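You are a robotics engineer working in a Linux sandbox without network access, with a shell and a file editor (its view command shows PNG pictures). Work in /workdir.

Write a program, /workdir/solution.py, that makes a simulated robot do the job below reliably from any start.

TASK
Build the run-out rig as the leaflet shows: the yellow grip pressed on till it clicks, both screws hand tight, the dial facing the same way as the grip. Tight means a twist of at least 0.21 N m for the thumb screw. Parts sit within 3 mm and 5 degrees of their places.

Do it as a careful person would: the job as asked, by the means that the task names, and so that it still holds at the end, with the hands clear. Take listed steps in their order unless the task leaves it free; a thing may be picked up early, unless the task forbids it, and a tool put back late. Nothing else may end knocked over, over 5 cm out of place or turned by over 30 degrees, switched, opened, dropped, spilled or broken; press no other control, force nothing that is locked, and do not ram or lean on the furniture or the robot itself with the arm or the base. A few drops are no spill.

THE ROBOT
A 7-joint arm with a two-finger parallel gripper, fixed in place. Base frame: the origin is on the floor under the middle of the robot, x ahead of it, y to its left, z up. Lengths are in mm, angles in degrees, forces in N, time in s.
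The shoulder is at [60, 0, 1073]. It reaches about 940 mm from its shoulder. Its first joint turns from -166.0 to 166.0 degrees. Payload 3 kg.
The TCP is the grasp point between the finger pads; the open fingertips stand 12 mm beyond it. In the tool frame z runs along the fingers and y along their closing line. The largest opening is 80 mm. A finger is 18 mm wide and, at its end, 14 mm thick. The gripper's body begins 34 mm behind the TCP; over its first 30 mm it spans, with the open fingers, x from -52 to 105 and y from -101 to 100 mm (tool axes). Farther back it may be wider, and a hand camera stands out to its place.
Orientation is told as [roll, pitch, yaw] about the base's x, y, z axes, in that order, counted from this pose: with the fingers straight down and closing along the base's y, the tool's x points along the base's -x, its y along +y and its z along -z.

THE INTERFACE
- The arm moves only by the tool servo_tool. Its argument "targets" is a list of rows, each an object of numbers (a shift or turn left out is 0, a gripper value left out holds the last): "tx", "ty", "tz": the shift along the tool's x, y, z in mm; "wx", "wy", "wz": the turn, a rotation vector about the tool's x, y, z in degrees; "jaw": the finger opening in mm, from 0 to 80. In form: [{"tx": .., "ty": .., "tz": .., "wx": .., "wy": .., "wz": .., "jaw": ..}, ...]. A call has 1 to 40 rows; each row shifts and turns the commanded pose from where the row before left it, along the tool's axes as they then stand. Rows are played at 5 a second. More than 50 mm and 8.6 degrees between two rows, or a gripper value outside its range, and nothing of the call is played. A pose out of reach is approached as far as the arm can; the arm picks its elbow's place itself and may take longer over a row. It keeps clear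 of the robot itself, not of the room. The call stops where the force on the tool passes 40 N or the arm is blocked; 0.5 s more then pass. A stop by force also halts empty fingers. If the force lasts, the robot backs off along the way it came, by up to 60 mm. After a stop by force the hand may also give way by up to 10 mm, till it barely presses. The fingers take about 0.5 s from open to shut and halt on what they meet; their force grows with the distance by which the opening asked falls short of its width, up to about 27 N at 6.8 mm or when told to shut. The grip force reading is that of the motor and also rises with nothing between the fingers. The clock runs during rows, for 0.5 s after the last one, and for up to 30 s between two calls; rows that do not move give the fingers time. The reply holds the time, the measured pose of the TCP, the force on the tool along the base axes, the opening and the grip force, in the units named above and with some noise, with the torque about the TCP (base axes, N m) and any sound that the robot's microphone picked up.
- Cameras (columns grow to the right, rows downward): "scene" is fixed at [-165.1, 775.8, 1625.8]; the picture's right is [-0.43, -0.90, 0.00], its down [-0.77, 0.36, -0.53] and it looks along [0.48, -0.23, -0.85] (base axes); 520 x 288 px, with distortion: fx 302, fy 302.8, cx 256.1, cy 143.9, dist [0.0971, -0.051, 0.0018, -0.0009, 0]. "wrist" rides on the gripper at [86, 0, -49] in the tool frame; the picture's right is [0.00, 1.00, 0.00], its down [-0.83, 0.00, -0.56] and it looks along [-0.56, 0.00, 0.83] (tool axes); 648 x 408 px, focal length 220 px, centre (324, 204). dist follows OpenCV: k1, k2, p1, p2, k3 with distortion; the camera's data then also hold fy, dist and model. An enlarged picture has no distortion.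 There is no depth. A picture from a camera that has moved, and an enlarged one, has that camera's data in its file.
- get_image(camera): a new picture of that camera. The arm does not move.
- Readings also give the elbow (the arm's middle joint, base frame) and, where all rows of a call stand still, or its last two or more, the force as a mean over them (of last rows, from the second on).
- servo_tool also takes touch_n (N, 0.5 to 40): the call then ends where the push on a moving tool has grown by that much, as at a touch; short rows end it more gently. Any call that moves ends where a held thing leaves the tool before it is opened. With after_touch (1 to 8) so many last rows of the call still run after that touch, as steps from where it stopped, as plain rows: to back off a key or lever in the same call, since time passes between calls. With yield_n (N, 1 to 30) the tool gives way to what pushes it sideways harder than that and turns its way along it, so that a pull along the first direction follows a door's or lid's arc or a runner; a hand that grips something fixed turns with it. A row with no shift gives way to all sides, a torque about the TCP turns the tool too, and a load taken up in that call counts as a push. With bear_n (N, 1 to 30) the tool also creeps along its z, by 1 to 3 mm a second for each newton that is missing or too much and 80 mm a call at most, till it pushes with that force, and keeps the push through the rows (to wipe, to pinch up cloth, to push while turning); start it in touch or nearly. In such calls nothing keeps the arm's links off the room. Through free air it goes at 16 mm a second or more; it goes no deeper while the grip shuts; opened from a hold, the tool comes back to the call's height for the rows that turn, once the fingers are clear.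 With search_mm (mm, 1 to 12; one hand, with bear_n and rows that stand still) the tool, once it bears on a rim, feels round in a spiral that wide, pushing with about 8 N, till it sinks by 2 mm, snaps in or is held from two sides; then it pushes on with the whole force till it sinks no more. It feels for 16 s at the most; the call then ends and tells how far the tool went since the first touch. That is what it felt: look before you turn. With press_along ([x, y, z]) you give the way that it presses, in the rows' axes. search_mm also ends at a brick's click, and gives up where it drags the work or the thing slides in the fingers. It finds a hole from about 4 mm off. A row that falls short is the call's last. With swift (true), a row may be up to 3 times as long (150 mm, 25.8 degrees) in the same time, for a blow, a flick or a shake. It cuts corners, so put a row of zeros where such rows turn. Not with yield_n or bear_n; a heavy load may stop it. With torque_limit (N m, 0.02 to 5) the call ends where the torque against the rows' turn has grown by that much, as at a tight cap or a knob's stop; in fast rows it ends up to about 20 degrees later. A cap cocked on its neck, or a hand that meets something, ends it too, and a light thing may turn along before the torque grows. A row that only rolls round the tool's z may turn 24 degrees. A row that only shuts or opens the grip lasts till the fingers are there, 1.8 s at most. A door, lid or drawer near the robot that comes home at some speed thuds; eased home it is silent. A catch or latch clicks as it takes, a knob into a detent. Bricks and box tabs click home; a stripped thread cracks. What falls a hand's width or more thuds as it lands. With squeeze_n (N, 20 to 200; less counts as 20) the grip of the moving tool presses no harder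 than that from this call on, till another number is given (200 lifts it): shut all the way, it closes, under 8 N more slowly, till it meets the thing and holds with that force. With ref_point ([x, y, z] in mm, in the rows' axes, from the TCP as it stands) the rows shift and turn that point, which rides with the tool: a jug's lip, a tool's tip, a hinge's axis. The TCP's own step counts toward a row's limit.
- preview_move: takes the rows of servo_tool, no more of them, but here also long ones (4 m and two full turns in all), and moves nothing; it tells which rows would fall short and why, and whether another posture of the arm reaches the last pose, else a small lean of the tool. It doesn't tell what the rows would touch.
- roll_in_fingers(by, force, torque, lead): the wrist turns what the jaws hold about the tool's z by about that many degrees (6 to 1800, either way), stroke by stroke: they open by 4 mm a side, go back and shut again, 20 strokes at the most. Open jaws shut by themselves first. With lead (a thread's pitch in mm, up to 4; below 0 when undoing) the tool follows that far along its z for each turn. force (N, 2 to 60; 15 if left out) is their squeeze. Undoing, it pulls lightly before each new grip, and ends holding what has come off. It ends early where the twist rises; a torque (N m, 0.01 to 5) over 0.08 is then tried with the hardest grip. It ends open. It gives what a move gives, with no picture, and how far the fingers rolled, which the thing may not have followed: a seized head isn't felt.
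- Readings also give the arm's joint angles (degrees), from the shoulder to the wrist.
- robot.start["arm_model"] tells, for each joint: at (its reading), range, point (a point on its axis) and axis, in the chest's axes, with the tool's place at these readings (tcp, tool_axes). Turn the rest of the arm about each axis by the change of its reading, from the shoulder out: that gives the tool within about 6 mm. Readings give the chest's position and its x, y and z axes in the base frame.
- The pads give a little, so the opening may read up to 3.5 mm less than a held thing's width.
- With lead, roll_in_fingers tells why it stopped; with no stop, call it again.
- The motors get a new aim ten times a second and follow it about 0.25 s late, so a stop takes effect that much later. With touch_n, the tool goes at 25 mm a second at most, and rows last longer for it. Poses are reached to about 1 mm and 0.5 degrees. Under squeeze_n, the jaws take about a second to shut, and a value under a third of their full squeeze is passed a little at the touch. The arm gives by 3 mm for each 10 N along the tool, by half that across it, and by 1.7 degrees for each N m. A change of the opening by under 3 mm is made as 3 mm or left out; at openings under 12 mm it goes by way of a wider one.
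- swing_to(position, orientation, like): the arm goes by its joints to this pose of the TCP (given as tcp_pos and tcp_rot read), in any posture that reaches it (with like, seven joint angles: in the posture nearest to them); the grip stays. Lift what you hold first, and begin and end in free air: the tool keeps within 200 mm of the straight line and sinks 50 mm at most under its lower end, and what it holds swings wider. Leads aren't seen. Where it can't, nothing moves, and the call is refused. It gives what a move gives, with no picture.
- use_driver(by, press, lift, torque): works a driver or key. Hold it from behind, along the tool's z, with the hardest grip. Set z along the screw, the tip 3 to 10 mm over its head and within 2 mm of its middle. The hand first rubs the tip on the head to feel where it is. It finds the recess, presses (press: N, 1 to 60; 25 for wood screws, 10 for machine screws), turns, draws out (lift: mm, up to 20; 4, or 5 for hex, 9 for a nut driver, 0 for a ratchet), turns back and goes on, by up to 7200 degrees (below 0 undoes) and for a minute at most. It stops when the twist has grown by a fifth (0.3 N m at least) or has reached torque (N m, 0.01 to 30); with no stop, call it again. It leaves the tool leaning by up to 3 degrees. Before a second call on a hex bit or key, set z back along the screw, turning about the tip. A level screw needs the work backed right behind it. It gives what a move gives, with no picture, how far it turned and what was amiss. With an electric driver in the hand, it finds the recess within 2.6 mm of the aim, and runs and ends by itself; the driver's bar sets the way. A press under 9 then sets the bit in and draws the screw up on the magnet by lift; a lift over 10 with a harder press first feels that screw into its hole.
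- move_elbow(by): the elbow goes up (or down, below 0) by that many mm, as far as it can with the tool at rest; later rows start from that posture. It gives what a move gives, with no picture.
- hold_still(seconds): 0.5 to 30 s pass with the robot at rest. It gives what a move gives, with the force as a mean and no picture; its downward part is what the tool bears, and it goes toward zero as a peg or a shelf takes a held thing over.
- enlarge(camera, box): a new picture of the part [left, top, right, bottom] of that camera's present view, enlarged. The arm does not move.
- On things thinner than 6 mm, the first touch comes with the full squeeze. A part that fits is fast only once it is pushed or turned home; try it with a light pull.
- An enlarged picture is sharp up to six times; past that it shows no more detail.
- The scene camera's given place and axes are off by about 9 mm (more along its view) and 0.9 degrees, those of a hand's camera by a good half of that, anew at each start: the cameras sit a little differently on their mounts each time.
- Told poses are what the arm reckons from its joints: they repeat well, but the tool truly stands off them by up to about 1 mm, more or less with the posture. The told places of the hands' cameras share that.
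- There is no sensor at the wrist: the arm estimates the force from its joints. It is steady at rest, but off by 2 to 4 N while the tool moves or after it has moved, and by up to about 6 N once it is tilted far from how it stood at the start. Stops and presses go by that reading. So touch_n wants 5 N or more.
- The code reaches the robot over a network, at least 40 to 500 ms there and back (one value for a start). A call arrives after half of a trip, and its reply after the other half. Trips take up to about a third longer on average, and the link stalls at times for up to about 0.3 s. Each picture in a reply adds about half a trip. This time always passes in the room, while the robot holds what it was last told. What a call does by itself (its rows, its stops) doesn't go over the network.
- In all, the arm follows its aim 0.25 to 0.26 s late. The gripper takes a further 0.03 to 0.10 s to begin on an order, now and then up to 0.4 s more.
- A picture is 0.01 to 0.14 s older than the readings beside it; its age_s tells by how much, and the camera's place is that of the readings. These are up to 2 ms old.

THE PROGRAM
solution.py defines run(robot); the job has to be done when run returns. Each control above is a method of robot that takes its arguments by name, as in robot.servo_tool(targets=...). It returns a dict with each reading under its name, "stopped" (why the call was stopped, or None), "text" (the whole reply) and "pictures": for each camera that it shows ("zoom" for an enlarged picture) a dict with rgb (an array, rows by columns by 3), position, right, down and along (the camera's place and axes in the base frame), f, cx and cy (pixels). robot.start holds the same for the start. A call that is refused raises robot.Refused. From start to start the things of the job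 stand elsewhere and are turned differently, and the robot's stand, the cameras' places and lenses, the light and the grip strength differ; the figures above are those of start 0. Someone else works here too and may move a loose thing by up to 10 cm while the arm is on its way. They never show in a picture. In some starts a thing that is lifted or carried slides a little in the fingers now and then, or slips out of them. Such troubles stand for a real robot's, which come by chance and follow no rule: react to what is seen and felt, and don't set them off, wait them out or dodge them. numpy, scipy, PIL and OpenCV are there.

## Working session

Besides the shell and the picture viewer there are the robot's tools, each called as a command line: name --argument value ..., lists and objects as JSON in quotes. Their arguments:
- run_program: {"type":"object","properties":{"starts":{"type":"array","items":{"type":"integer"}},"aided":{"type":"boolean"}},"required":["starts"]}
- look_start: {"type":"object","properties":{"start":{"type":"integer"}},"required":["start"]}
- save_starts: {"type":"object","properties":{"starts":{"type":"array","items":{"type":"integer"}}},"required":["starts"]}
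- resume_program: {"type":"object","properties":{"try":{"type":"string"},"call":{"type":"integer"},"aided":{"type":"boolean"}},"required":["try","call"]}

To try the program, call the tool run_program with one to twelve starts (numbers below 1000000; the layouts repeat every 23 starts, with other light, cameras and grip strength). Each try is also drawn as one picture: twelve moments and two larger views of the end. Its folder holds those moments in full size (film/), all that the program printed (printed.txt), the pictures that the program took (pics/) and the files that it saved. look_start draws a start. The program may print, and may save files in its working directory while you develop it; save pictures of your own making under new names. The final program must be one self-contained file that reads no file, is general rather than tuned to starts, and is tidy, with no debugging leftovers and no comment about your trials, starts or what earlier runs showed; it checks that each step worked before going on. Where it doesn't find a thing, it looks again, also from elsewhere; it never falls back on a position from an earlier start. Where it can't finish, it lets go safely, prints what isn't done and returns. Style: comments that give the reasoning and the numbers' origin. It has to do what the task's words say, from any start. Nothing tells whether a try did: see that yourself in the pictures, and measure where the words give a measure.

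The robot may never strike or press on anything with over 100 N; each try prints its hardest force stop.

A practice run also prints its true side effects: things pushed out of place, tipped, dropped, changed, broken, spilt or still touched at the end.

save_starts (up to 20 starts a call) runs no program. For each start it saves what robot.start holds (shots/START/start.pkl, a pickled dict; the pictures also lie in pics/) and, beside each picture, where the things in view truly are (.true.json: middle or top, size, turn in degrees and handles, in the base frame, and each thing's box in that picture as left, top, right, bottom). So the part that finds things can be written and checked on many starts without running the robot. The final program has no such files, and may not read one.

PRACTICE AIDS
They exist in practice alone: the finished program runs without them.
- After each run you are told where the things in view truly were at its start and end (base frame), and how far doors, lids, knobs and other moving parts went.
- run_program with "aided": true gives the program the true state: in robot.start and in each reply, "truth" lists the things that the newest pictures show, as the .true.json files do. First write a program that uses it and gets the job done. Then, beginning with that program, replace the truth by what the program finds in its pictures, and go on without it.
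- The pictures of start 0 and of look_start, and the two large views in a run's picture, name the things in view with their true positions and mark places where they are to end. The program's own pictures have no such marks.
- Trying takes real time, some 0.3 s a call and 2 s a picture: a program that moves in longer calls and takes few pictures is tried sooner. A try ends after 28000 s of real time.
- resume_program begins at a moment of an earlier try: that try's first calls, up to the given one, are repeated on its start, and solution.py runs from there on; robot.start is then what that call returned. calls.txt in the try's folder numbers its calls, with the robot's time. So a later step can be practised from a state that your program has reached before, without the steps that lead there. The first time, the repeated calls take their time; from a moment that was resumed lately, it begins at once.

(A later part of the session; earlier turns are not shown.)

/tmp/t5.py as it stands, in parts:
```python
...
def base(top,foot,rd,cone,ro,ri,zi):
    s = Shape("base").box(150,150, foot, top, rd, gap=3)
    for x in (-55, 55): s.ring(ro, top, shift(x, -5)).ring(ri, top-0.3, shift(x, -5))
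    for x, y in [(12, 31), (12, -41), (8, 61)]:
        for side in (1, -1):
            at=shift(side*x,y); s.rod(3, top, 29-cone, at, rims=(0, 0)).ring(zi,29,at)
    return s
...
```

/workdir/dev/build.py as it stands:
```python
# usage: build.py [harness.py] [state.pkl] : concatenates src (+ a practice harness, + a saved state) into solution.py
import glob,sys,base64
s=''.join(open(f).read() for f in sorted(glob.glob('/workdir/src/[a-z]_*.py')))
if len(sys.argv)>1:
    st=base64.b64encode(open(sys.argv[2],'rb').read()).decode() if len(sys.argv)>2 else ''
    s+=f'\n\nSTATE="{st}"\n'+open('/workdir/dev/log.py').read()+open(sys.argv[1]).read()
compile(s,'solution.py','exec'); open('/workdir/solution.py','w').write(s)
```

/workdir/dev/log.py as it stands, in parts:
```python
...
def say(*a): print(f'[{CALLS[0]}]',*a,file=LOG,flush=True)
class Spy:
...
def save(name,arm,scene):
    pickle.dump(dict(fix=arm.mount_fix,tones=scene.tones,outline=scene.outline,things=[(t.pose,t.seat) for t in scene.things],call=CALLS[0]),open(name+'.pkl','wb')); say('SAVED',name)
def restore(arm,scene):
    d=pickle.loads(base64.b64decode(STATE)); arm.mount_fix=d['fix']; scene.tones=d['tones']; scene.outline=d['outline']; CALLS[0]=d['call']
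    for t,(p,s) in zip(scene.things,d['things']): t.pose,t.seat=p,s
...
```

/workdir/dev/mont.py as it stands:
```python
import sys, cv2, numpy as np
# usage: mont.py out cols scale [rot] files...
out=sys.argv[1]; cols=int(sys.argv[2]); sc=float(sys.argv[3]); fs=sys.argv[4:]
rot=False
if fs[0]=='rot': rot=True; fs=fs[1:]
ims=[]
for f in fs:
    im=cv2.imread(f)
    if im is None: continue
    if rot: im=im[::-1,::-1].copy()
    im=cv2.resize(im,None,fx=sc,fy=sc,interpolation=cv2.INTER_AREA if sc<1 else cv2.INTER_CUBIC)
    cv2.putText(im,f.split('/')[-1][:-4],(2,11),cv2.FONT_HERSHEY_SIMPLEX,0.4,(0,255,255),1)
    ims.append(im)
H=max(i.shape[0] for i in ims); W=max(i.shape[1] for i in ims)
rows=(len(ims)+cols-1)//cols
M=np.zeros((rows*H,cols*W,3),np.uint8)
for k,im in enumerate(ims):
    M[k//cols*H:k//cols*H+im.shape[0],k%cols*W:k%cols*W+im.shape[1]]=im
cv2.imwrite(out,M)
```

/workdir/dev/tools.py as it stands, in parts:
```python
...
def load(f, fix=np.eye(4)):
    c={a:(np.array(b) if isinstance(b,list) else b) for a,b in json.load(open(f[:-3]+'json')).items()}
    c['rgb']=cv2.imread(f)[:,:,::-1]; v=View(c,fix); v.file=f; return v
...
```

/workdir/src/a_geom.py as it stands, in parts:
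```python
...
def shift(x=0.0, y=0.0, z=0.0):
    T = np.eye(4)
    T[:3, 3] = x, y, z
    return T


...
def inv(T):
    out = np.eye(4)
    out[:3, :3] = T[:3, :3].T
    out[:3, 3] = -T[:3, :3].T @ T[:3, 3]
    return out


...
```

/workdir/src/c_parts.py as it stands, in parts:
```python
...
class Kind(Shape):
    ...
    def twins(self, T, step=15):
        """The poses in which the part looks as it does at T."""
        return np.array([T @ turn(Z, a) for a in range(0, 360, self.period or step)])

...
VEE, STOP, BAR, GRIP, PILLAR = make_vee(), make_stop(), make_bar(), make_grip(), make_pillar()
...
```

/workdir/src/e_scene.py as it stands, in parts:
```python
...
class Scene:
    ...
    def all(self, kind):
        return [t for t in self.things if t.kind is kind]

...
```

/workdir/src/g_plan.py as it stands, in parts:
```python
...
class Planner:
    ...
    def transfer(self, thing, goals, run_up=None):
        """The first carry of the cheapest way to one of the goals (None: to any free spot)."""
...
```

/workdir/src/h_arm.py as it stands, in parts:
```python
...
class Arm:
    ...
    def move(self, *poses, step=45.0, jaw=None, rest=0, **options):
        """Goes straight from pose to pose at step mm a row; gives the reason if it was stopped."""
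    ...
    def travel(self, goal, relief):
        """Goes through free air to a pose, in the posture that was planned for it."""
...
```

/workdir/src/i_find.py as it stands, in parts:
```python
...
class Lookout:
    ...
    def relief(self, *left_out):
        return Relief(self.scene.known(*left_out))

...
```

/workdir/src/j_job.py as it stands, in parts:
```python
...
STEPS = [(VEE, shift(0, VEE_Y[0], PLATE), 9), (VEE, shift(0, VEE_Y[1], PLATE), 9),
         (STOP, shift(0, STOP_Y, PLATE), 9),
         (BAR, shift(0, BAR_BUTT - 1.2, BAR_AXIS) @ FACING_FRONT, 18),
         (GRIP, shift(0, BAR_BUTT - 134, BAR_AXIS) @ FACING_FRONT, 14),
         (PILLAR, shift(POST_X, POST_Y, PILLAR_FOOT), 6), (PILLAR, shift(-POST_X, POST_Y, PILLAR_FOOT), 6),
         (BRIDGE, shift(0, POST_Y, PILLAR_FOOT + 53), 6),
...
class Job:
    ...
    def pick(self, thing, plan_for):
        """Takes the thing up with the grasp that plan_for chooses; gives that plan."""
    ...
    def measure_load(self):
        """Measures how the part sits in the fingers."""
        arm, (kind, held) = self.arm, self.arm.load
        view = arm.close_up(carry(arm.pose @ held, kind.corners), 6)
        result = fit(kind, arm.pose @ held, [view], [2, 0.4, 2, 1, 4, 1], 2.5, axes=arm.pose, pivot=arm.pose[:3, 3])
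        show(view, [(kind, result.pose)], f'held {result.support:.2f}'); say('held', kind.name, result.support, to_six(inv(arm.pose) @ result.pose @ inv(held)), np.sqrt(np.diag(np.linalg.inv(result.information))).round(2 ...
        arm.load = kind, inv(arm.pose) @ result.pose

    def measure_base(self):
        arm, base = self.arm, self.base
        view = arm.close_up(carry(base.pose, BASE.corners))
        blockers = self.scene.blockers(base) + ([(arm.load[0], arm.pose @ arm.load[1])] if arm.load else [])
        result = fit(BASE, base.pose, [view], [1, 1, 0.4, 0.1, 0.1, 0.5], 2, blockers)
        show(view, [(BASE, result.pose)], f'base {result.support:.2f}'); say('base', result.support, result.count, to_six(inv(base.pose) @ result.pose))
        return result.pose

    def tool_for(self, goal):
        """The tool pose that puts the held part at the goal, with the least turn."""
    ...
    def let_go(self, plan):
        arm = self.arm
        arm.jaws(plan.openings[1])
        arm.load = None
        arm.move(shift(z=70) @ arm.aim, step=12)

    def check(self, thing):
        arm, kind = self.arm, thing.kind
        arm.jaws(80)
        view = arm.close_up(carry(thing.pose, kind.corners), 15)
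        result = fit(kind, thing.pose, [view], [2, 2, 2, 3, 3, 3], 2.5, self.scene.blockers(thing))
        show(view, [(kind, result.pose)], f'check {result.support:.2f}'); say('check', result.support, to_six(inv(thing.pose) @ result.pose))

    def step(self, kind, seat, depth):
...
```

```bash
cd /workdir && cut -c1-230 runs/013_start5/log.txt | grep -v "servo_tool 1 {}"; python3 dev/mont.py pics/m.png 4 0.5 runs/013_start5/o*.jpg
```

```text
[29]     servo_tool 22 {} t 72.1 p [510.9, 385.4, 829.4] F [0.8, 1.1, 1.0] w 80.0 
[30] pick vee block cost 0.0263629333310938 tilt 0.2958574318934431 final True open [np.float64(58.0), np.float64(58.0)] support 0.8760874 [-0.8  0.9  0.  -0.1 -0.  -0.8]
[32]     servo_tool 7 {'touch_n': 10} t 76.7 p [511.7, 384.0, 759.5] F [1.3, 0.0, 0.1] w 58.0 
[33] gripped 39.9 35.7 [ 0.6 -0.4 -0.4  0.  -0.1 -0.2]
[34]     servo_tool 6 {} t 79.9 p [510.9, 384.0, 804.3] F [1.1, 0.5, -1.7] w 39.9 
[35]     servo_tool 11 {} t 83.0 p [499.1, 151.5, 819.1] F [0.5, 0.4, -1.4] w 39.9 
[36] held vee block 0.8914535 [-0.3 -0.8 -0.1 -0.1 -1.6 -0.5] [0.33, 0.08, 0.23, 0.38, 0.6, 0.52]
[37] base 0.81993484 507 [-0.7  0.1 -0.2 -0.   0.  -0. ]
[38]     servo_tool 4 {'touch_n': 10} t 85.0 p [499.5, 151.4, 792.7] F [0.4, 0.5, -2.3] w 39.9 
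[38] before [-0.1 -0.5 -0.3  0.2 -0.1  0. ]
[39]     servo_tool 8 {'touch_n': 10} t 87.1 p [499.2, 152.2, 779.4] F [-1.6, 3.9, 1.7] w 39.9 
[39] gap -0.0462711473020363 [-0.9 -0.2  0.   0.1 -0.3  0. ]
[40]       lag [-1.  -0.2 -1.6  0.2 -0.2  0. ] q [ 45.  24. -22. 141.  25.  18. -86.]
[41]     servo_tool 6 {} t 90.8 p [498.7, 150.1, 848.2] F [1.9, 0.2, -0.6] w 57.9 
[43] check 0.8790479 [-0.2  0.2 -0.2 -0.2 -0.1  0.3]
[43] SAVED step0
[45]     servo_tool 20 {} t 98.1 p [573.1, 341.8, 829.2] F [1.0, 0.0, -0.1] w 79.9 
[46] pick vee block cost 0.02687691988131724 tilt 0.2971685700338106 final True open [np.float64(58.0), np.float64(58.0)] support 0.8991395 [-2.7  0.7  0.1 -0.1 -0.   0.6]
[48]     servo_tool 8 {'touch_n': 10} t 102.7 p [572.5, 338.7, 759.9] F [0.8, 1.1, 0.3] w 57.9 
[48]       lag [-0.7 -1.6 -1.5 -0.  -0.1  0.2] q [ 66.  47. -32. 108.  41.  36.  17.]
[49]       lag [-0.6 -1.5 -1.5 -0.1 -0.1  0.2] q [ 66.  47. -32. 108.  41.  36.  17.]
[49] gripped 40.0 35.7 [-0.6 -1.5 -1.5 -0.1 -0.1  0.2]
[50]     servo_tool 6 {} t 105.9 p [572.1, 338.8, 804.2] F [0.8, 1.3, -2.7] w 40.0 
[50]       lag [-0.3 -1.6 -0.8 -0.  -0.1  0.2] q [ 68.  42. -35. 111.  37.  39.  19.]
[51]     servo_tool 18 {} t 110.2 p [501.8, 223.4, 821.3] F [-0.1, 0.4, -2.8] w 39.9 
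[52] held vee block 0.9004975 [ 0.5 -0.8 -1.   0.5 -1.3 -0.2] [0.33, 0.08, 0.25, 0.38, 0.56, 0.5]
[53] base 0.8232408 426 [-1.2  0.2 -0.2 -0.   0.   0. ]
[54]     servo_tool 4 {'touch_n': 10} t 112.2 p [502.7, 223.5, 793.9] F [0.5, 1.0, -1.8] w 39.9 
[54] before [ 1.5 -0.6 -1.1  0.1  0.1  0.1]
[55]     servo_tool 8 {'touch_n': 10} t 114.3 p [502.0, 224.9, 787.0] F [1.6, 1.7, -0.9] w 39.9 stopped in row 8: the force on the tool changed by as much as was asked; the commanded pose now lies on the row's line, as far along a
[55]       lag [ 0.3  0.2 -8.7 -0.  -0.1  0.1] q [ 50.  26. -20. 136.  21.  23. -75.]
[55] gap 7.203692012464671 [ 0.2  0.2 -7.2 -0.  -0.1  0.1]
[57]     servo_tool 6 {} t 117.1 p [501.7, 223.1, 856.5] F [0.3, -0.5, -0.4] w 57.9 
[57]       lag [1.8 0.2 0.5 0.  0.  0. ] q [ 54.  15. -25. 138.  11.  30. -69.]
[58]       lag [1.8 0.1 0.4 0.4 0.1 0. ] q [ 54.  15. -26. 138.  11.  30. -68.]
[59] check 0.89177364 [-0.2 -0.4 -0.4 -0.   0.3  0.1]
[59] SAVED step1
[60]       lag [1.8 0.1 0.4 0.4 0.1 0. ] q [ 54.  15. -26. 138.  11.  30. -68.]
[61]     servo_tool 12 {} t 122.8 p [743.0, 254.7, 834.1] F [-0.8, -0.5, -0.3] w 79.9 
[62] pick end stop cost 0.4053511874230988 tilt 18.0385935241345 final True open [np.float64(48.0), np.float64(48.0)] support 0.85714287 [ 1.2 -1.4  0.  -0.1 -0.  -1.2]
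[64]     servo_tool 7 {'touch_n': 10} t 127.4 p [743.1, 252.2, 764.4] F [0.8, -0.7, 0.4] w 47.9 
[64]       lag [ 0.7 -1.6 -0.8  0.2  0.2 -0.5] q [ 35.  53. -16.  91.  42.  24. -49.]
[65]       lag [ 0.4 -1.5 -1.2  0.2  0.2 -0.1] q [ 35.  53. -16.  91.  42.  24. -48.]
[65] gripped 29.6 35.4 [ 0.4 -1.5 -1.2  0.2  0.2 -0.1]
[66]     servo_tool 6 {} t 130.2 p [742.4, 253.4, 809.4] F [0.7, -0.4, -1.6] w 29.6 
[67]     servo_tool 14 {} t 133.7 p [498.4, 120.0, 825.0] F [-0.1, 0.7, 0.5] w 29.6 
[68] held end stop 0.6979985 [-2.3  0.   1.1 -0.1  5.   0. ] [0.47, 0.26, 0.26, 0.66, 0.74, 0.89]
[69] base 0.7536244 443 [-1.  -0.1 -0.2 -0.   0.1 -0.1]
[70]     servo_tool 4 {'touch_n': 10} t 135.7 p [498.9, 117.4, 798.2] F [0.5, 0.4, 1.3] w 29.6 
[70]       lag [ 1.6 -0.2 -0.5  0.1  0.3 -0.2] q [  16.   18.   -1.  142.   63.   25. -132.]
[70] before [ 1.6 -0.2 -0.5  0.1  0.3 -0.2]
[71]     servo_tool 8 {'touch_n': 10} t 137.6 p [498.5, 118.7, 792.0] F [-0.6, -0.8, 3.9] w 29.6 stopped in row 7: the force on the tool changed by as much as was asked; the commanded pose now lies on the row's line, as far along 
[71]       lag [-2.8  0.2 -7.6 -0.1  0.2 -0.1] q [  15.   20.   -1.  142.   64.   24. -133.]
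[71] gap 6.620187916756095 [-2.2  0.2 -6.3 -0.1  0.2 -0.1]
[73]     servo_tool 6 {} t 140.4 p [498.5, 118.0, 862.1] F [-0.2, -0.6, -0.2] w 47.6 
[75] check 0.8360656 [-0.  -0.4 -0.2 -1.3  0.  -0.1]
[75] SAVED step2
[77]     servo_tool 22 {} t 148.1 p [720.4, 494.1, 880.4] F [2.1, -1.0, 0.3] w 79.6 
[77]       lag [ 2.   0.7  0.8 -0.2  0.3  0.1] q [ 77.  73. -55.  73. -22.  30. -82.]
[78] pick test bar cost 4.3643359122678715 tilt 63.18277168724016 final True open [np.float64(30.0), np.float64(30.0)] support 0.6695327 [-1.1  1.1  0.   0.  -0.   0. ]
[79]       lag [ 2.   0.6  0.6 -0.2  0.3  0.1] q [ 77.  73. -55.  73. -22.  30. -82.]
[80]     servo_tool 7 {'touch_n': 10} t 152.8 p [720.9, 492.3, 810.4] F [1.2, -1.9, 0.5] w 29.7 
[80]       lag [ 1.9  1.2  0.7 -0.1  0.3  0.1] q [ 74.  81. -53.  68. -22.  30. -77.]
[81]       lag [ 1.9  1.3  0.7 -0.2  0.2  0.1] q [ 74.  81. -53.  68. -22.  30. -77.]
[81] gripped 11.2 35.8 [ 1.9  1.3  0.7 -0.2  0.2  0.1]
[82]     servo_tool 6 {} t 155.6 p [720.0, 492.3, 855.4] F [3.1, -1.8, -3.0] w 11.2 
[82]       lag [ 1.5  1.4 -0.  -0.1  0.2  0.1] q [ 77.  76. -55.  72. -21.  29. -81.]
[83]     servo_tool 24 {} t 161.2 p [501.6, 197.4, 837.3] F [0.8, 0.7, -1.1] w 11.2 
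[84] held test bar 0.71473724 [ 1.1 -0.  -0.7 -0.5 -0.1 -0.9] [0.56, 0.26, 0.38, 0.9, 0.17, 0.48]
[85] base 0.8204489 381 [ 0.8  0.2 -0.4 -0.  -0.   0. ]
[86]     servo_tool 4 {'touch_n': 10} t 163.2 p [500.3, 195.5, 811.5] F [1.4, 0.7, -0.9] w 11.2 
[86]       lag [-1.9  0.5 -0.2 -0.1 -0.   0.2] q [  12.   25.   18.  128.  -40.   51. -206.]
[86] before [-1.9  0.5 -0.2 -0.1 -0.   0.2]
[87]     servo_tool 12 {'touch_n': 10} t 166.2 p [500.8, 196.4, 788.9] F [1.0, -0.2, 2.4] w 11.2 
[87] gap 0.4587886602829485 [-0.8  0.9 -0.1 -0.1 -0.   0.1]
[89]     servo_tool 6 {} t 169.0 p [500.3, 195.8, 857.6] F [1.8, 0.3, -1.8] w 30.2 
[90]       lag [-1.6  0.7 -0.2 -0.1 -0.   0.1] q [   7.   19.   24.  129.  -37.   55. -209.]
[91] check 0.7998856 [ 0.2  0.1 -0.8 -0.  -0.7  0. ]
[91] SAVED step3
```

View /workdir/pics/m.png

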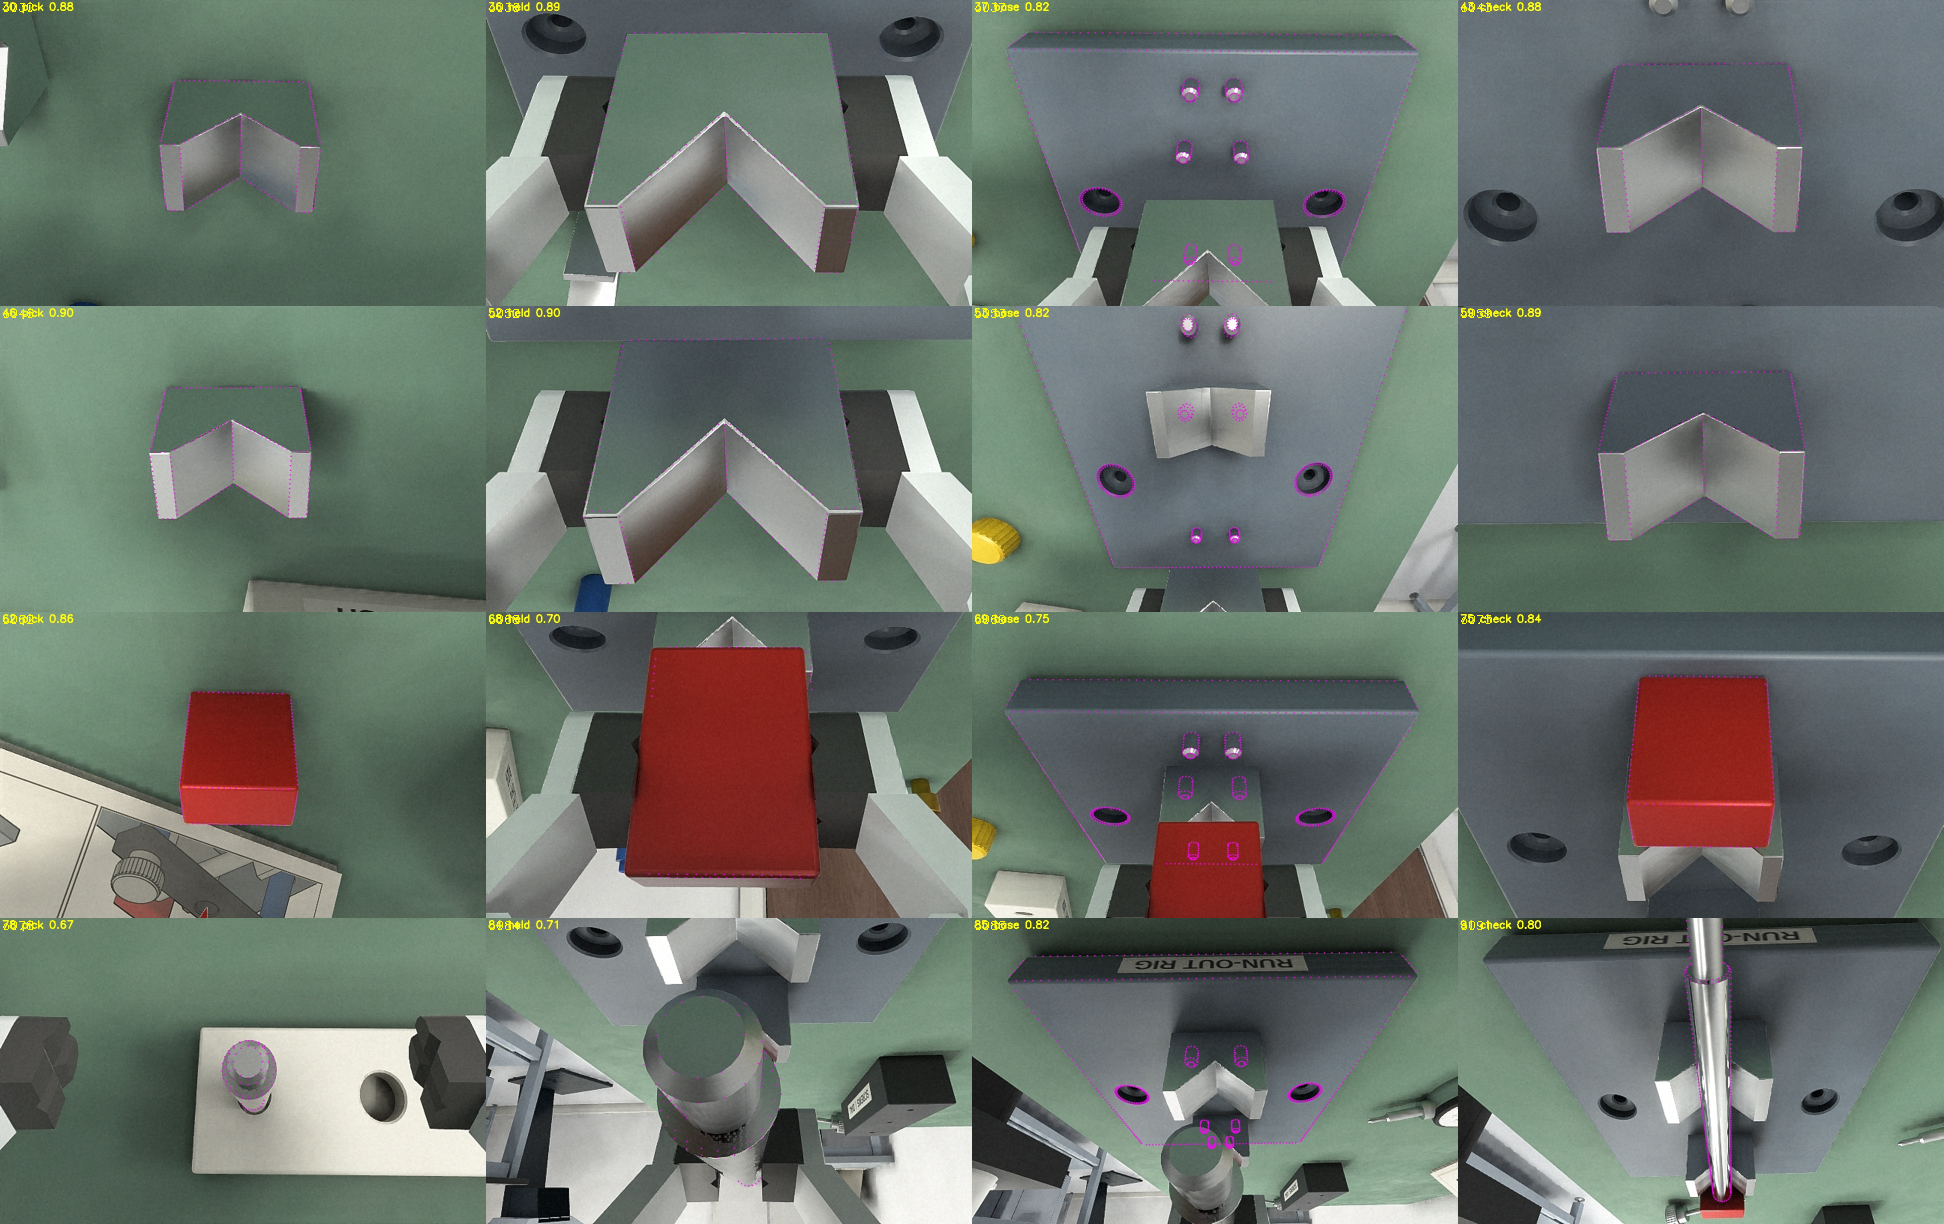

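```bash
cd /workdir && grep -m1 "stopped in row" runs/013_start5/log.txt | cut -c150-600; cat > dev/h1.py <<'E'
def run(robot):
    job=Job(Spy(robot)); restore(job.arm,job.scene); arm=job.arm
    kind,seat,depth=STEPS[4]; thing=job.scene.all(GRIP)[0]; B=job.base.pose; way=B[:3,1]
    plan=job.pick(thing,lambda: job.planner.transfer(thing,kind.twins(B@seat),-20*way))
    arm.travel(shift(*(-(depth + 15) * way + 15 * Z)) @ plan.goal @ inv(arm.load[1]), job.look.relief())
    job.measure_load(); goal=job.measure_base()@seat; tool=job.tool_for(goal)
    arm.move(shift(*(-24*way))@tool,step=8,touch_n=10); say('e',(arm.pose-tool)[:3,3]@B[:3,:3])
    off=np.zeros(3)
    for d in (21,19,18,17):
        e=(arm.pose-tool)[:3,3]; e-=way*(e@way); off-=0.6*e
        arm.move(shift(*(-d*way+off))@tool,step=3); say('e',d,(arm.pose-tool)[:3,3]@B[:3,:3])
    save('pre',arm,job.scene)
    for d in (14,12,10,8,6,4,2,0,-2,-4,-6):
        st=arm.move(shift(*(-d*way+off))@tool,step=1,rest=2); say('e',d,(arm.pose-tool)[:3,3]@B[:3,:3],'F',arm.force@B[:3,:3])
        if st or -arm.force@way>32: break
    thing.pose=goal; job.measure_load(); job.measure_base(); job.let_go(plan); job.check(thing); thing.seat=seat
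    save('step4',arm,job.scene)
    for k in (5,6,7):
        job.step(*STEPS[k]); save(f'step{k}',job.arm,job.scene)
E
python3 dev/build.py dev/h1.py runs/013_start5/step3.pkl; tail -1 runs/013_start5/calls.txt
```

```text
 much as was asked; the commanded pose now lies on the row's line, as far along as the tool got
91 170.3 s enlarge
```

resume_program --try "013_start5" --call 91

```text
start 5: the program ran to its end; ended at 292 s after 80 calls; force stops 0; side effects: none; picture: runs/014_start5/film.png
truly, at the start (base frame, mm): rig base middle [500.0, 183.0, 754.0], turned 178.0 degrees; vee block middle [510.0, 384.0, 756.0], turned 168.0 degrees; vee block middle [572.0, 341.0, 756.0], turned 80.0 degrees; end stop middle [741.0, 254.0, 759.0], turned 128.0 degrees; test bar middle [722.0, 491.0, 818.0], turned -108.0 degrees; bridge pillar middle [592.0, 468.0, 769.0], turned -16.0 degrees; bridge pillar middle [489.0, 532.0, 769.0], turned -44.0 degrees; gauge bridge middle [450.0, -157.0, 746.0], turned -75.0 degrees; brass bush middle [372.0, 460.0, 751.0], turned 28.0 degrees; dial gauge middle [676.0, 148.0, 750.0], turned -66.0 degrees; turning grip middle [668.0, 233.0, 749.0], turned 168.0 degrees; thumb screw middle [473.0, 13.0, 749.0], turned 28.0 degrees; thumb screw middle [580.0, -278.0, 749.0], turned -97.0 degrees; pillar block middle [700.0, 420.0, 755.0], turned -108.0 degrees
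truly, at the end (base frame, mm): rig base middle [500.0, 183.0, 754.0], turned 178.0 degrees; vee block middle [499.0, 152.0, 776.0], turned 178.0 degrees; vee block middle [502.0, 224.0, 776.0], turned 177.0 degrees; end stop middle [497.0, 120.0, 780.0], turned 178.0 degrees; test bar middle [501.0, 202.0, 786.0], turned -3.0 degrees; bridge pillar middle [555.0, 186.0, 783.0], turned 5.0 degrees; bridge pillar middle [445.0, 190.0, 783.0], turned -154.0 degrees; gauge bridge middle [500.0, 188.0, 812.0], turned 178.0 degrees; brass bush middle [372.0, 460.0, 751.0], turned 28.0 degrees; dial gauge middle [676.0, 148.0, 750.0], turned -66.0 degrees; turning grip middle [504.0, 272.0, 786.0], turned 178.0 degrees; thumb screw middle [473.0, 13.0, 749.0], turned 28.0 degrees; thumb screw middle [580.0, -278.0, 749.0], turned -97.0 degrees; pillar block middle [699.0, 420.0, 755.0], turned -108.0 degrees; dial block middle [637.0, -115.0, 761.0], turned -90.0 degrees; leaflet middle [902.0, 148.0, 873.0], turned -83.0 degrees
```

```bash
cd /workdir && cut -c1-200 runs/014_start5/log.txt | grep -v "servo_tool [0-9]* {} .*w [0-9.]* $" | grep -v " lag "; python3 dev/mont.py pics/m.png 5 0.4 runs/014_start5/o*.jpg
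```

```text
[92]     servo_tool 1 {} t 171.8 p [500.5, 195.8, 857.8] F [1.6, 0.5, -1.5] w 80.0 mean force: [1.63, 0.51, -1.43]
[94] pick grip cost 3.0984034935868734 tilt 26.941277265289145 final True open [np.float64(48.0), np.float64(48.0)] support 0.7166885 [ 0.3  0.3  0.1 -0.  -0.   0. ]
[95]     servo_tool 1 {} t 178.0 p [671.5, 234.5, 827.5] F [0.4, 0.3, -0.6] w 48.0 mean force: [0.28, 0.06, -0.45]
[96]     servo_tool 7 {'touch_n': 10} t 181.4 p [671.5, 234.4, 757.5] F [1.0, 1.6, 1.8] w 48.0 
[97]     servo_tool 1 {} t 182.4 p [671.1, 234.4, 757.2] F [1.2, 1.4, 1.5] w 29.1 mean force: [1.23, 1.51, 1.61]
[97] gripped 29.1 35.7 [-0.1 -0.8 -0.5  0.1  0.2  0.3]
[100] held grip 0.6797546 [ 0.9 -0.1 -0.1 -0.1 -0.7  0.1] [0.74, 0.33, 0.48, 0.63, 0.46, 0.92]
[101] base 0.84547496 389 [-0.8  0.3 -1.  -0.  -0.1 -0.2]
[102]     servo_tool 3 {'touch_n': 10} t 190.4 p [505.9, 305.3, 787.1] F [1.8, 1.2, 0.0] w 29.1 
[102] e [ -0.3 -24.2   0.1]
[103] e 21 [  0.5 -21.6   0.1]
[104] e 19 [ -0.1 -19.3   0.3]
[105] e 18 [  0.3 -18.5   0.2]
[106] e 17 [ -0.5 -17.1   0.2]
[106] SAVED pre
[107]     servo_tool 5 {} t 195.4 p [505.9, 295.4, 787.0] F [2.8, 1.9, -0.1] w 29.1 mean force: [2.7, 1.84, 0.09]
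[107] e 14 [ -0.6 -14.3   0. ] F [-2.7 -2.  -0.1]
[108]     servo_tool 5 {} t 197.0 p [505.1, 293.4, 786.8] F [2.7, 1.7, -0.3] w 29.1 mean force: [2.8, 1.67, -0.19]
[108] e 12 [  0.1 -12.3  -0.2] F [-2.6 -1.8 -0.3]
[109]     servo_tool 4 {} t 198.4 p [505.2, 291.7, 787.2] F [1.3, 2.4, -0.1] w 29.1 mean force: [1.24, 2.3, -0.36]
[109] e 10 [ -0.1 -10.6   0.2] F [-1.2 -2.4 -0.1]
[110]     servo_tool 5 {} t 199.9 p [505.2, 289.4, 787.4] F [1.3, 1.7, 0.5] w 29.1 mean force: [1.29, 1.83, 0.68]
[110] e 8 [-0.1 -8.3  0.4] F [-1.2 -1.7  0.5]
[111]     servo_tool 5 {} t 201.5 p [505.5, 288.1, 786.9] F [1.0, 1.9, 1.1] w 29.1 mean force: [0.96, 1.98, 1.08]
[111] e 6 [-0.5 -7.  -0.1] F [-0.9 -1.9  1.1]
[112]     servo_tool 4 {} t 202.9 p [505.5, 285.8, 787.3] F [-0.4, 2.4, 0.7] w 29.1 mean force: [-0.32, 2.5, 0.48]
[112] e 4 [-0.6 -4.7  0.3] F [ 0.5 -2.4  0.7]
[113]     servo_tool 5 {} t 204.5 p [504.9, 283.5, 787.1] F [2.0, 1.9, 1.6] w 29.1 mean force: [2.02, 2.24, 1.64]
[113] e 2 [-0.  -2.4  0.1] F [-1.9 -2.   1.6]
[114]     servo_tool 4 {} t 205.9 p [504.7, 282.0, 786.5] F [3.0, 3.2, 3.0] w 29.1 mean force: [2.67, 3.3, 2.79]
[114] e 0 [ 0.1 -0.9 -0.5] F [-2.9 -3.3  3. ]
[115]     servo_tool 5 {} t 207.5 p [505.1, 280.7, 786.7] F [1.8, 4.3, 0.9] w 29.1 mean force: [1.67, 4.39, 0.93]
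[115] e -2 [-0.3  0.4 -0.3] F [-1.6 -4.4  0.9]
[116]     servo_tool 5 {} t 209.1 p [505.1, 279.2, 787.3] F [1.9, 6.6, -0.1] w 29.1 mean force: [1.9, 6.69, -0.14]
[116] e -4 [-0.4  1.9  0.3] F [-1.7 -6.7 -0.1]
[117]     servo_tool 5 {} t 210.7 p [504.8, 278.7, 787.4] F [1.9, 8.3, -0.1] w 29.1 mean force: [1.91, 8.38, -0.01]
[117] e -6 [-0.1  2.4  0.4] F [-1.6 -8.4 -0.1]
[118] held grip 0.702148 [ 0.2 -0.1 -0.1  0.  -0.  -0. ] [0.76, 0.32, 0.48, 0.63, 0.46, 0.92]
[119] base 0.88579386 339 [-0.9 -0.1 -0.8 -0.  -0.  -0.2]
[120]     servo_tool 1 {} t 212.9 p [504.9, 279.2, 787.3] F [1.3, 1.3, 0.8] w 48.1 mean force: [1.3, 1.53, 0.67]
[122]     servo_tool 1 {} t 215.6 p [504.7, 275.3, 857.1] F [1.8, -0.1, 0.0] w 80.0 mean force: [1.71, -0.11, -0.09]
[123] check 0.82964754 [-0.6  0.2  0.  -0.5  0.2  0. ]
[123] SAVED step4
[124]     servo_tool 1 {} t 217.3 p [504.7, 275.3, 857.1] F [1.8, -0.2, -0.3] w 80.0 mean force: [1.75, -0.13, -0.08]
[126] pick pillar cost 0.015207450307945174 tilt 0.2470906510270868 final True open [np.float64(36.0), np.float64(36.0)] support 0.8352298 [-0.2 -1.6 -0.2 -0.  -0.  -0. ]
[127]     servo_tool 1 {} t 222.1 p [488.8, 532.9, 850.5] F [1.9, -0.2, -0.7] w 36.2 mean force: [1.78, -0.21, -0.79]
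[128]     servo_tool 8 {'touch_n': 10} t 225.5 p [489.9, 533.0, 780.3] F [1.2, 1.5, 0.5] w 36.2 
[129]     servo_tool 1 {} t 226.5 p [489.8, 532.9, 780.1] F [1.2, 1.4, 0.5] w 17.5 mean force: [1.1, 1.35, 0.43]
[129] gripped 17.5 35.6 [-0.2  0.1 -0.1  0.3 -0.  -0.1]
[132] held pillar 0.8313272 [-0.4 -0.5  0.1  0.6  0.3 -0. ] [0.77, 0.13, 0.46, 0.25, 0.73, 1.0]
[133] base 0.82903224 290 [ 0.5  0.9  0.1  0.   0.1 -0. ]
[134]     servo_tool 4 {'touch_n': 10} t 234.7 p [445.5, 189.1, 804.6] F [1.2, 0.6, 0.6] w 17.5 
[134] before [-0.8 -0.4  0.1 -0.1 -0.2 -0.1]
[135]     servo_tool 6 {'touch_n': 10} t 236.9 p [445.6, 190.1, 793.9] F [1.5, 0.4, -0.1] w 17.5 stopped in row 6: the force on the tool changed by as much as was asked; the commanded pose now lies on
[135] gap -0.7584164149170647 [-0.4  0.5  0.8 -0.1 -0.2 -0.1]
[136]     servo_tool 1 {} t 237.9 p [445.6, 190.1, 793.8] F [1.6, 0.6, -0.1] w 35.5 mean force: [1.52, 0.4, -0.11]
[138]     servo_tool 1 {} t 240.7 p [445.4, 189.0, 864.1] F [0.9, -1.1, -0.4] w 80.0 mean force: [0.98, -0.84, -0.38]
[139] check 0.8427531 [ 0.7  0.2 -0.8  0.  -0.4 -0. ]
[139] SAVED step5
[140]     servo_tool 1 {} t 242.3 p [445.4, 189.1, 864.1] F [0.9, -1.1, -0.4] w 80.0 mean force: [0.96, -1.05, -0.4]
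[142] pick pillar cost 0.005852227065350742 tilt 0.2136252652041171 final True open [np.float64(36.0), np.float64(36.0)] support 0.8557242 [-0.9 -1.5 -0.3 -0.  -0.1  0. ]
[143]     servo_tool 1 {} t 248.1 p [592.6, 468.4, 850.3] F [1.0, -0.7, 1.9] w 35.6 mean force: [0.88, -0.56, 1.01]
[144]     servo_tool 8 {'touch_n': 10} t 251.5 p [594.1, 467.5, 780.6] F [1.6, -0.6, 1.2] w 35.6 
[145]     servo_tool 1 {} t 252.5 p [593.9, 467.1, 780.3] F [1.0, -0.2, 1.6] w 17.4 mean force: [1.07, -0.27, 1.58]
[145] gripped 17.4 36.3 [ 1.2 -1.   0.1 -0.  -0.2  0.1]
[148] held pillar 0.81859094 [ 0.4 -0.6  0.1  0.6 -0.5  0.1] [0.84, 0.13, 0.47, 0.26, 0.79, 1.0]
[149] base 0.888637 354 [-2.  -0.1 -0.3 -0.  -0.  -0. ]
[150]     servo_tool 4 {'touch_n': 10} t 259.5 p [556.6, 184.7, 804.3] F [0.0, 0.4, 1.3] w 17.4 
[150] before [ 0.6  0.5 -0.2 -0.  -0.1  0.5]
[151]     servo_tool 6 {'touch_n': 10} t 261.5 p [556.5, 185.1, 798.2] F [0.7, -0.8, 1.2] w 17.4 stopped in row 6: the force on the tool changed by as much as was asked; the commanded pose now lies on
[151] gap 4.0764635632725685 [ 0.2  0.6 -4.1 -0.  -0.1  0.5]
[152]     servo_tool 1 {} t 262.5 p [556.5, 185.1, 798.2] F [1.4, -0.7, 0.4] w 36.4 mean force: [1.32, -0.68, 0.42]
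[154]     servo_tool 1 {} t 265.8 p [556.4, 185.2, 867.9] F [0.8, -0.4, -1.3] w 80.0 mean force: [0.77, -0.26, -1.28]
[155] check 0.8619469 [ 0.2  0.6 -0.  -0.1 -0.2 -0. ]
[155] SAVED step6
[156]     servo_tool 1 {} t 267.2 p [556.4, 185.2, 867.9] F [0.9, -0.3, -1.3] w 80.0 mean force: [0.78, -0.25, -1.29]
[158] pick bridge cost 0.4246642248449694 tilt 0.06097843693637909 final True open [np.float64(44.0), np.float64(44.0)] support 0.8035832 [ 0.6 -0.9  0.7  0.  -0.1 -0.1]
[159]     servo_tool 1 {} t 272.0 p [451.0, -157.7, 824.5] F [1.8, 0.1, -0.3] w 44.0 mean force: [2.1, 0.18, -0.06]
[160]     servo_tool 7 {'touch_n': 10} t 275.4 p [451.7, -156.5, 755.6] F [0.6, 0.8, 0.7] w 44.0 
[161]     servo_tool 1 {} t 276.4 p [451.6, -156.4, 755.7] F [0.9, 1.0, 0.7] w 25.5 mean force: [0.8, 1.13, 0.45]
[161] gripped 25.5 35.7 [ 0.2 -0.5 -1.1 -0.1  0.   0. ]
[164] held bridge 0.8229172 [ 0.4 -0.5 -0.8  0.3  0.2 -0.5] [0.17, 0.12, 0.19, 0.71, 0.16, 0.1]
[165] base 0.9102564 214 [ 0.   0.4 -0.1 -0.   0.   0. ]
[166]     servo_tool 4 {'touch_n': 10} t 286.1 p [501.2, 188.4, 833.7] F [1.0, 0.3, -0.1] w 25.5 
[166] before [-0.6  0.1 -1.2  0.2  0.  -0. ]
[167]     servo_tool 6 {'touch_n': 10} t 287.9 p [501.4, 188.3, 822.2] F [0.6, 0.5, 0.4] w 25.5 
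[167] gap -0.2906328866648664 [-0.8  0.   0.3  0.2  0.   0.1]
[168]     servo_tool 1 {} t 288.9 p [501.5, 188.4, 822.3] F [0.9, 0.5, 1.4] w 44.5 mean force: [0.75, 0.52, 1.19]
[170]     servo_tool 1 {} t 291.6 p [500.6, 188.6, 892.8] F [-0.6, 0.2, -2.0] w 80.0 mean force: [-0.5, 0.26, -1.96]
[171] check 0.845939 [ 0.3 -0.3 -1.1  1.   0.1  0. ]
[171] SAVED step7
```

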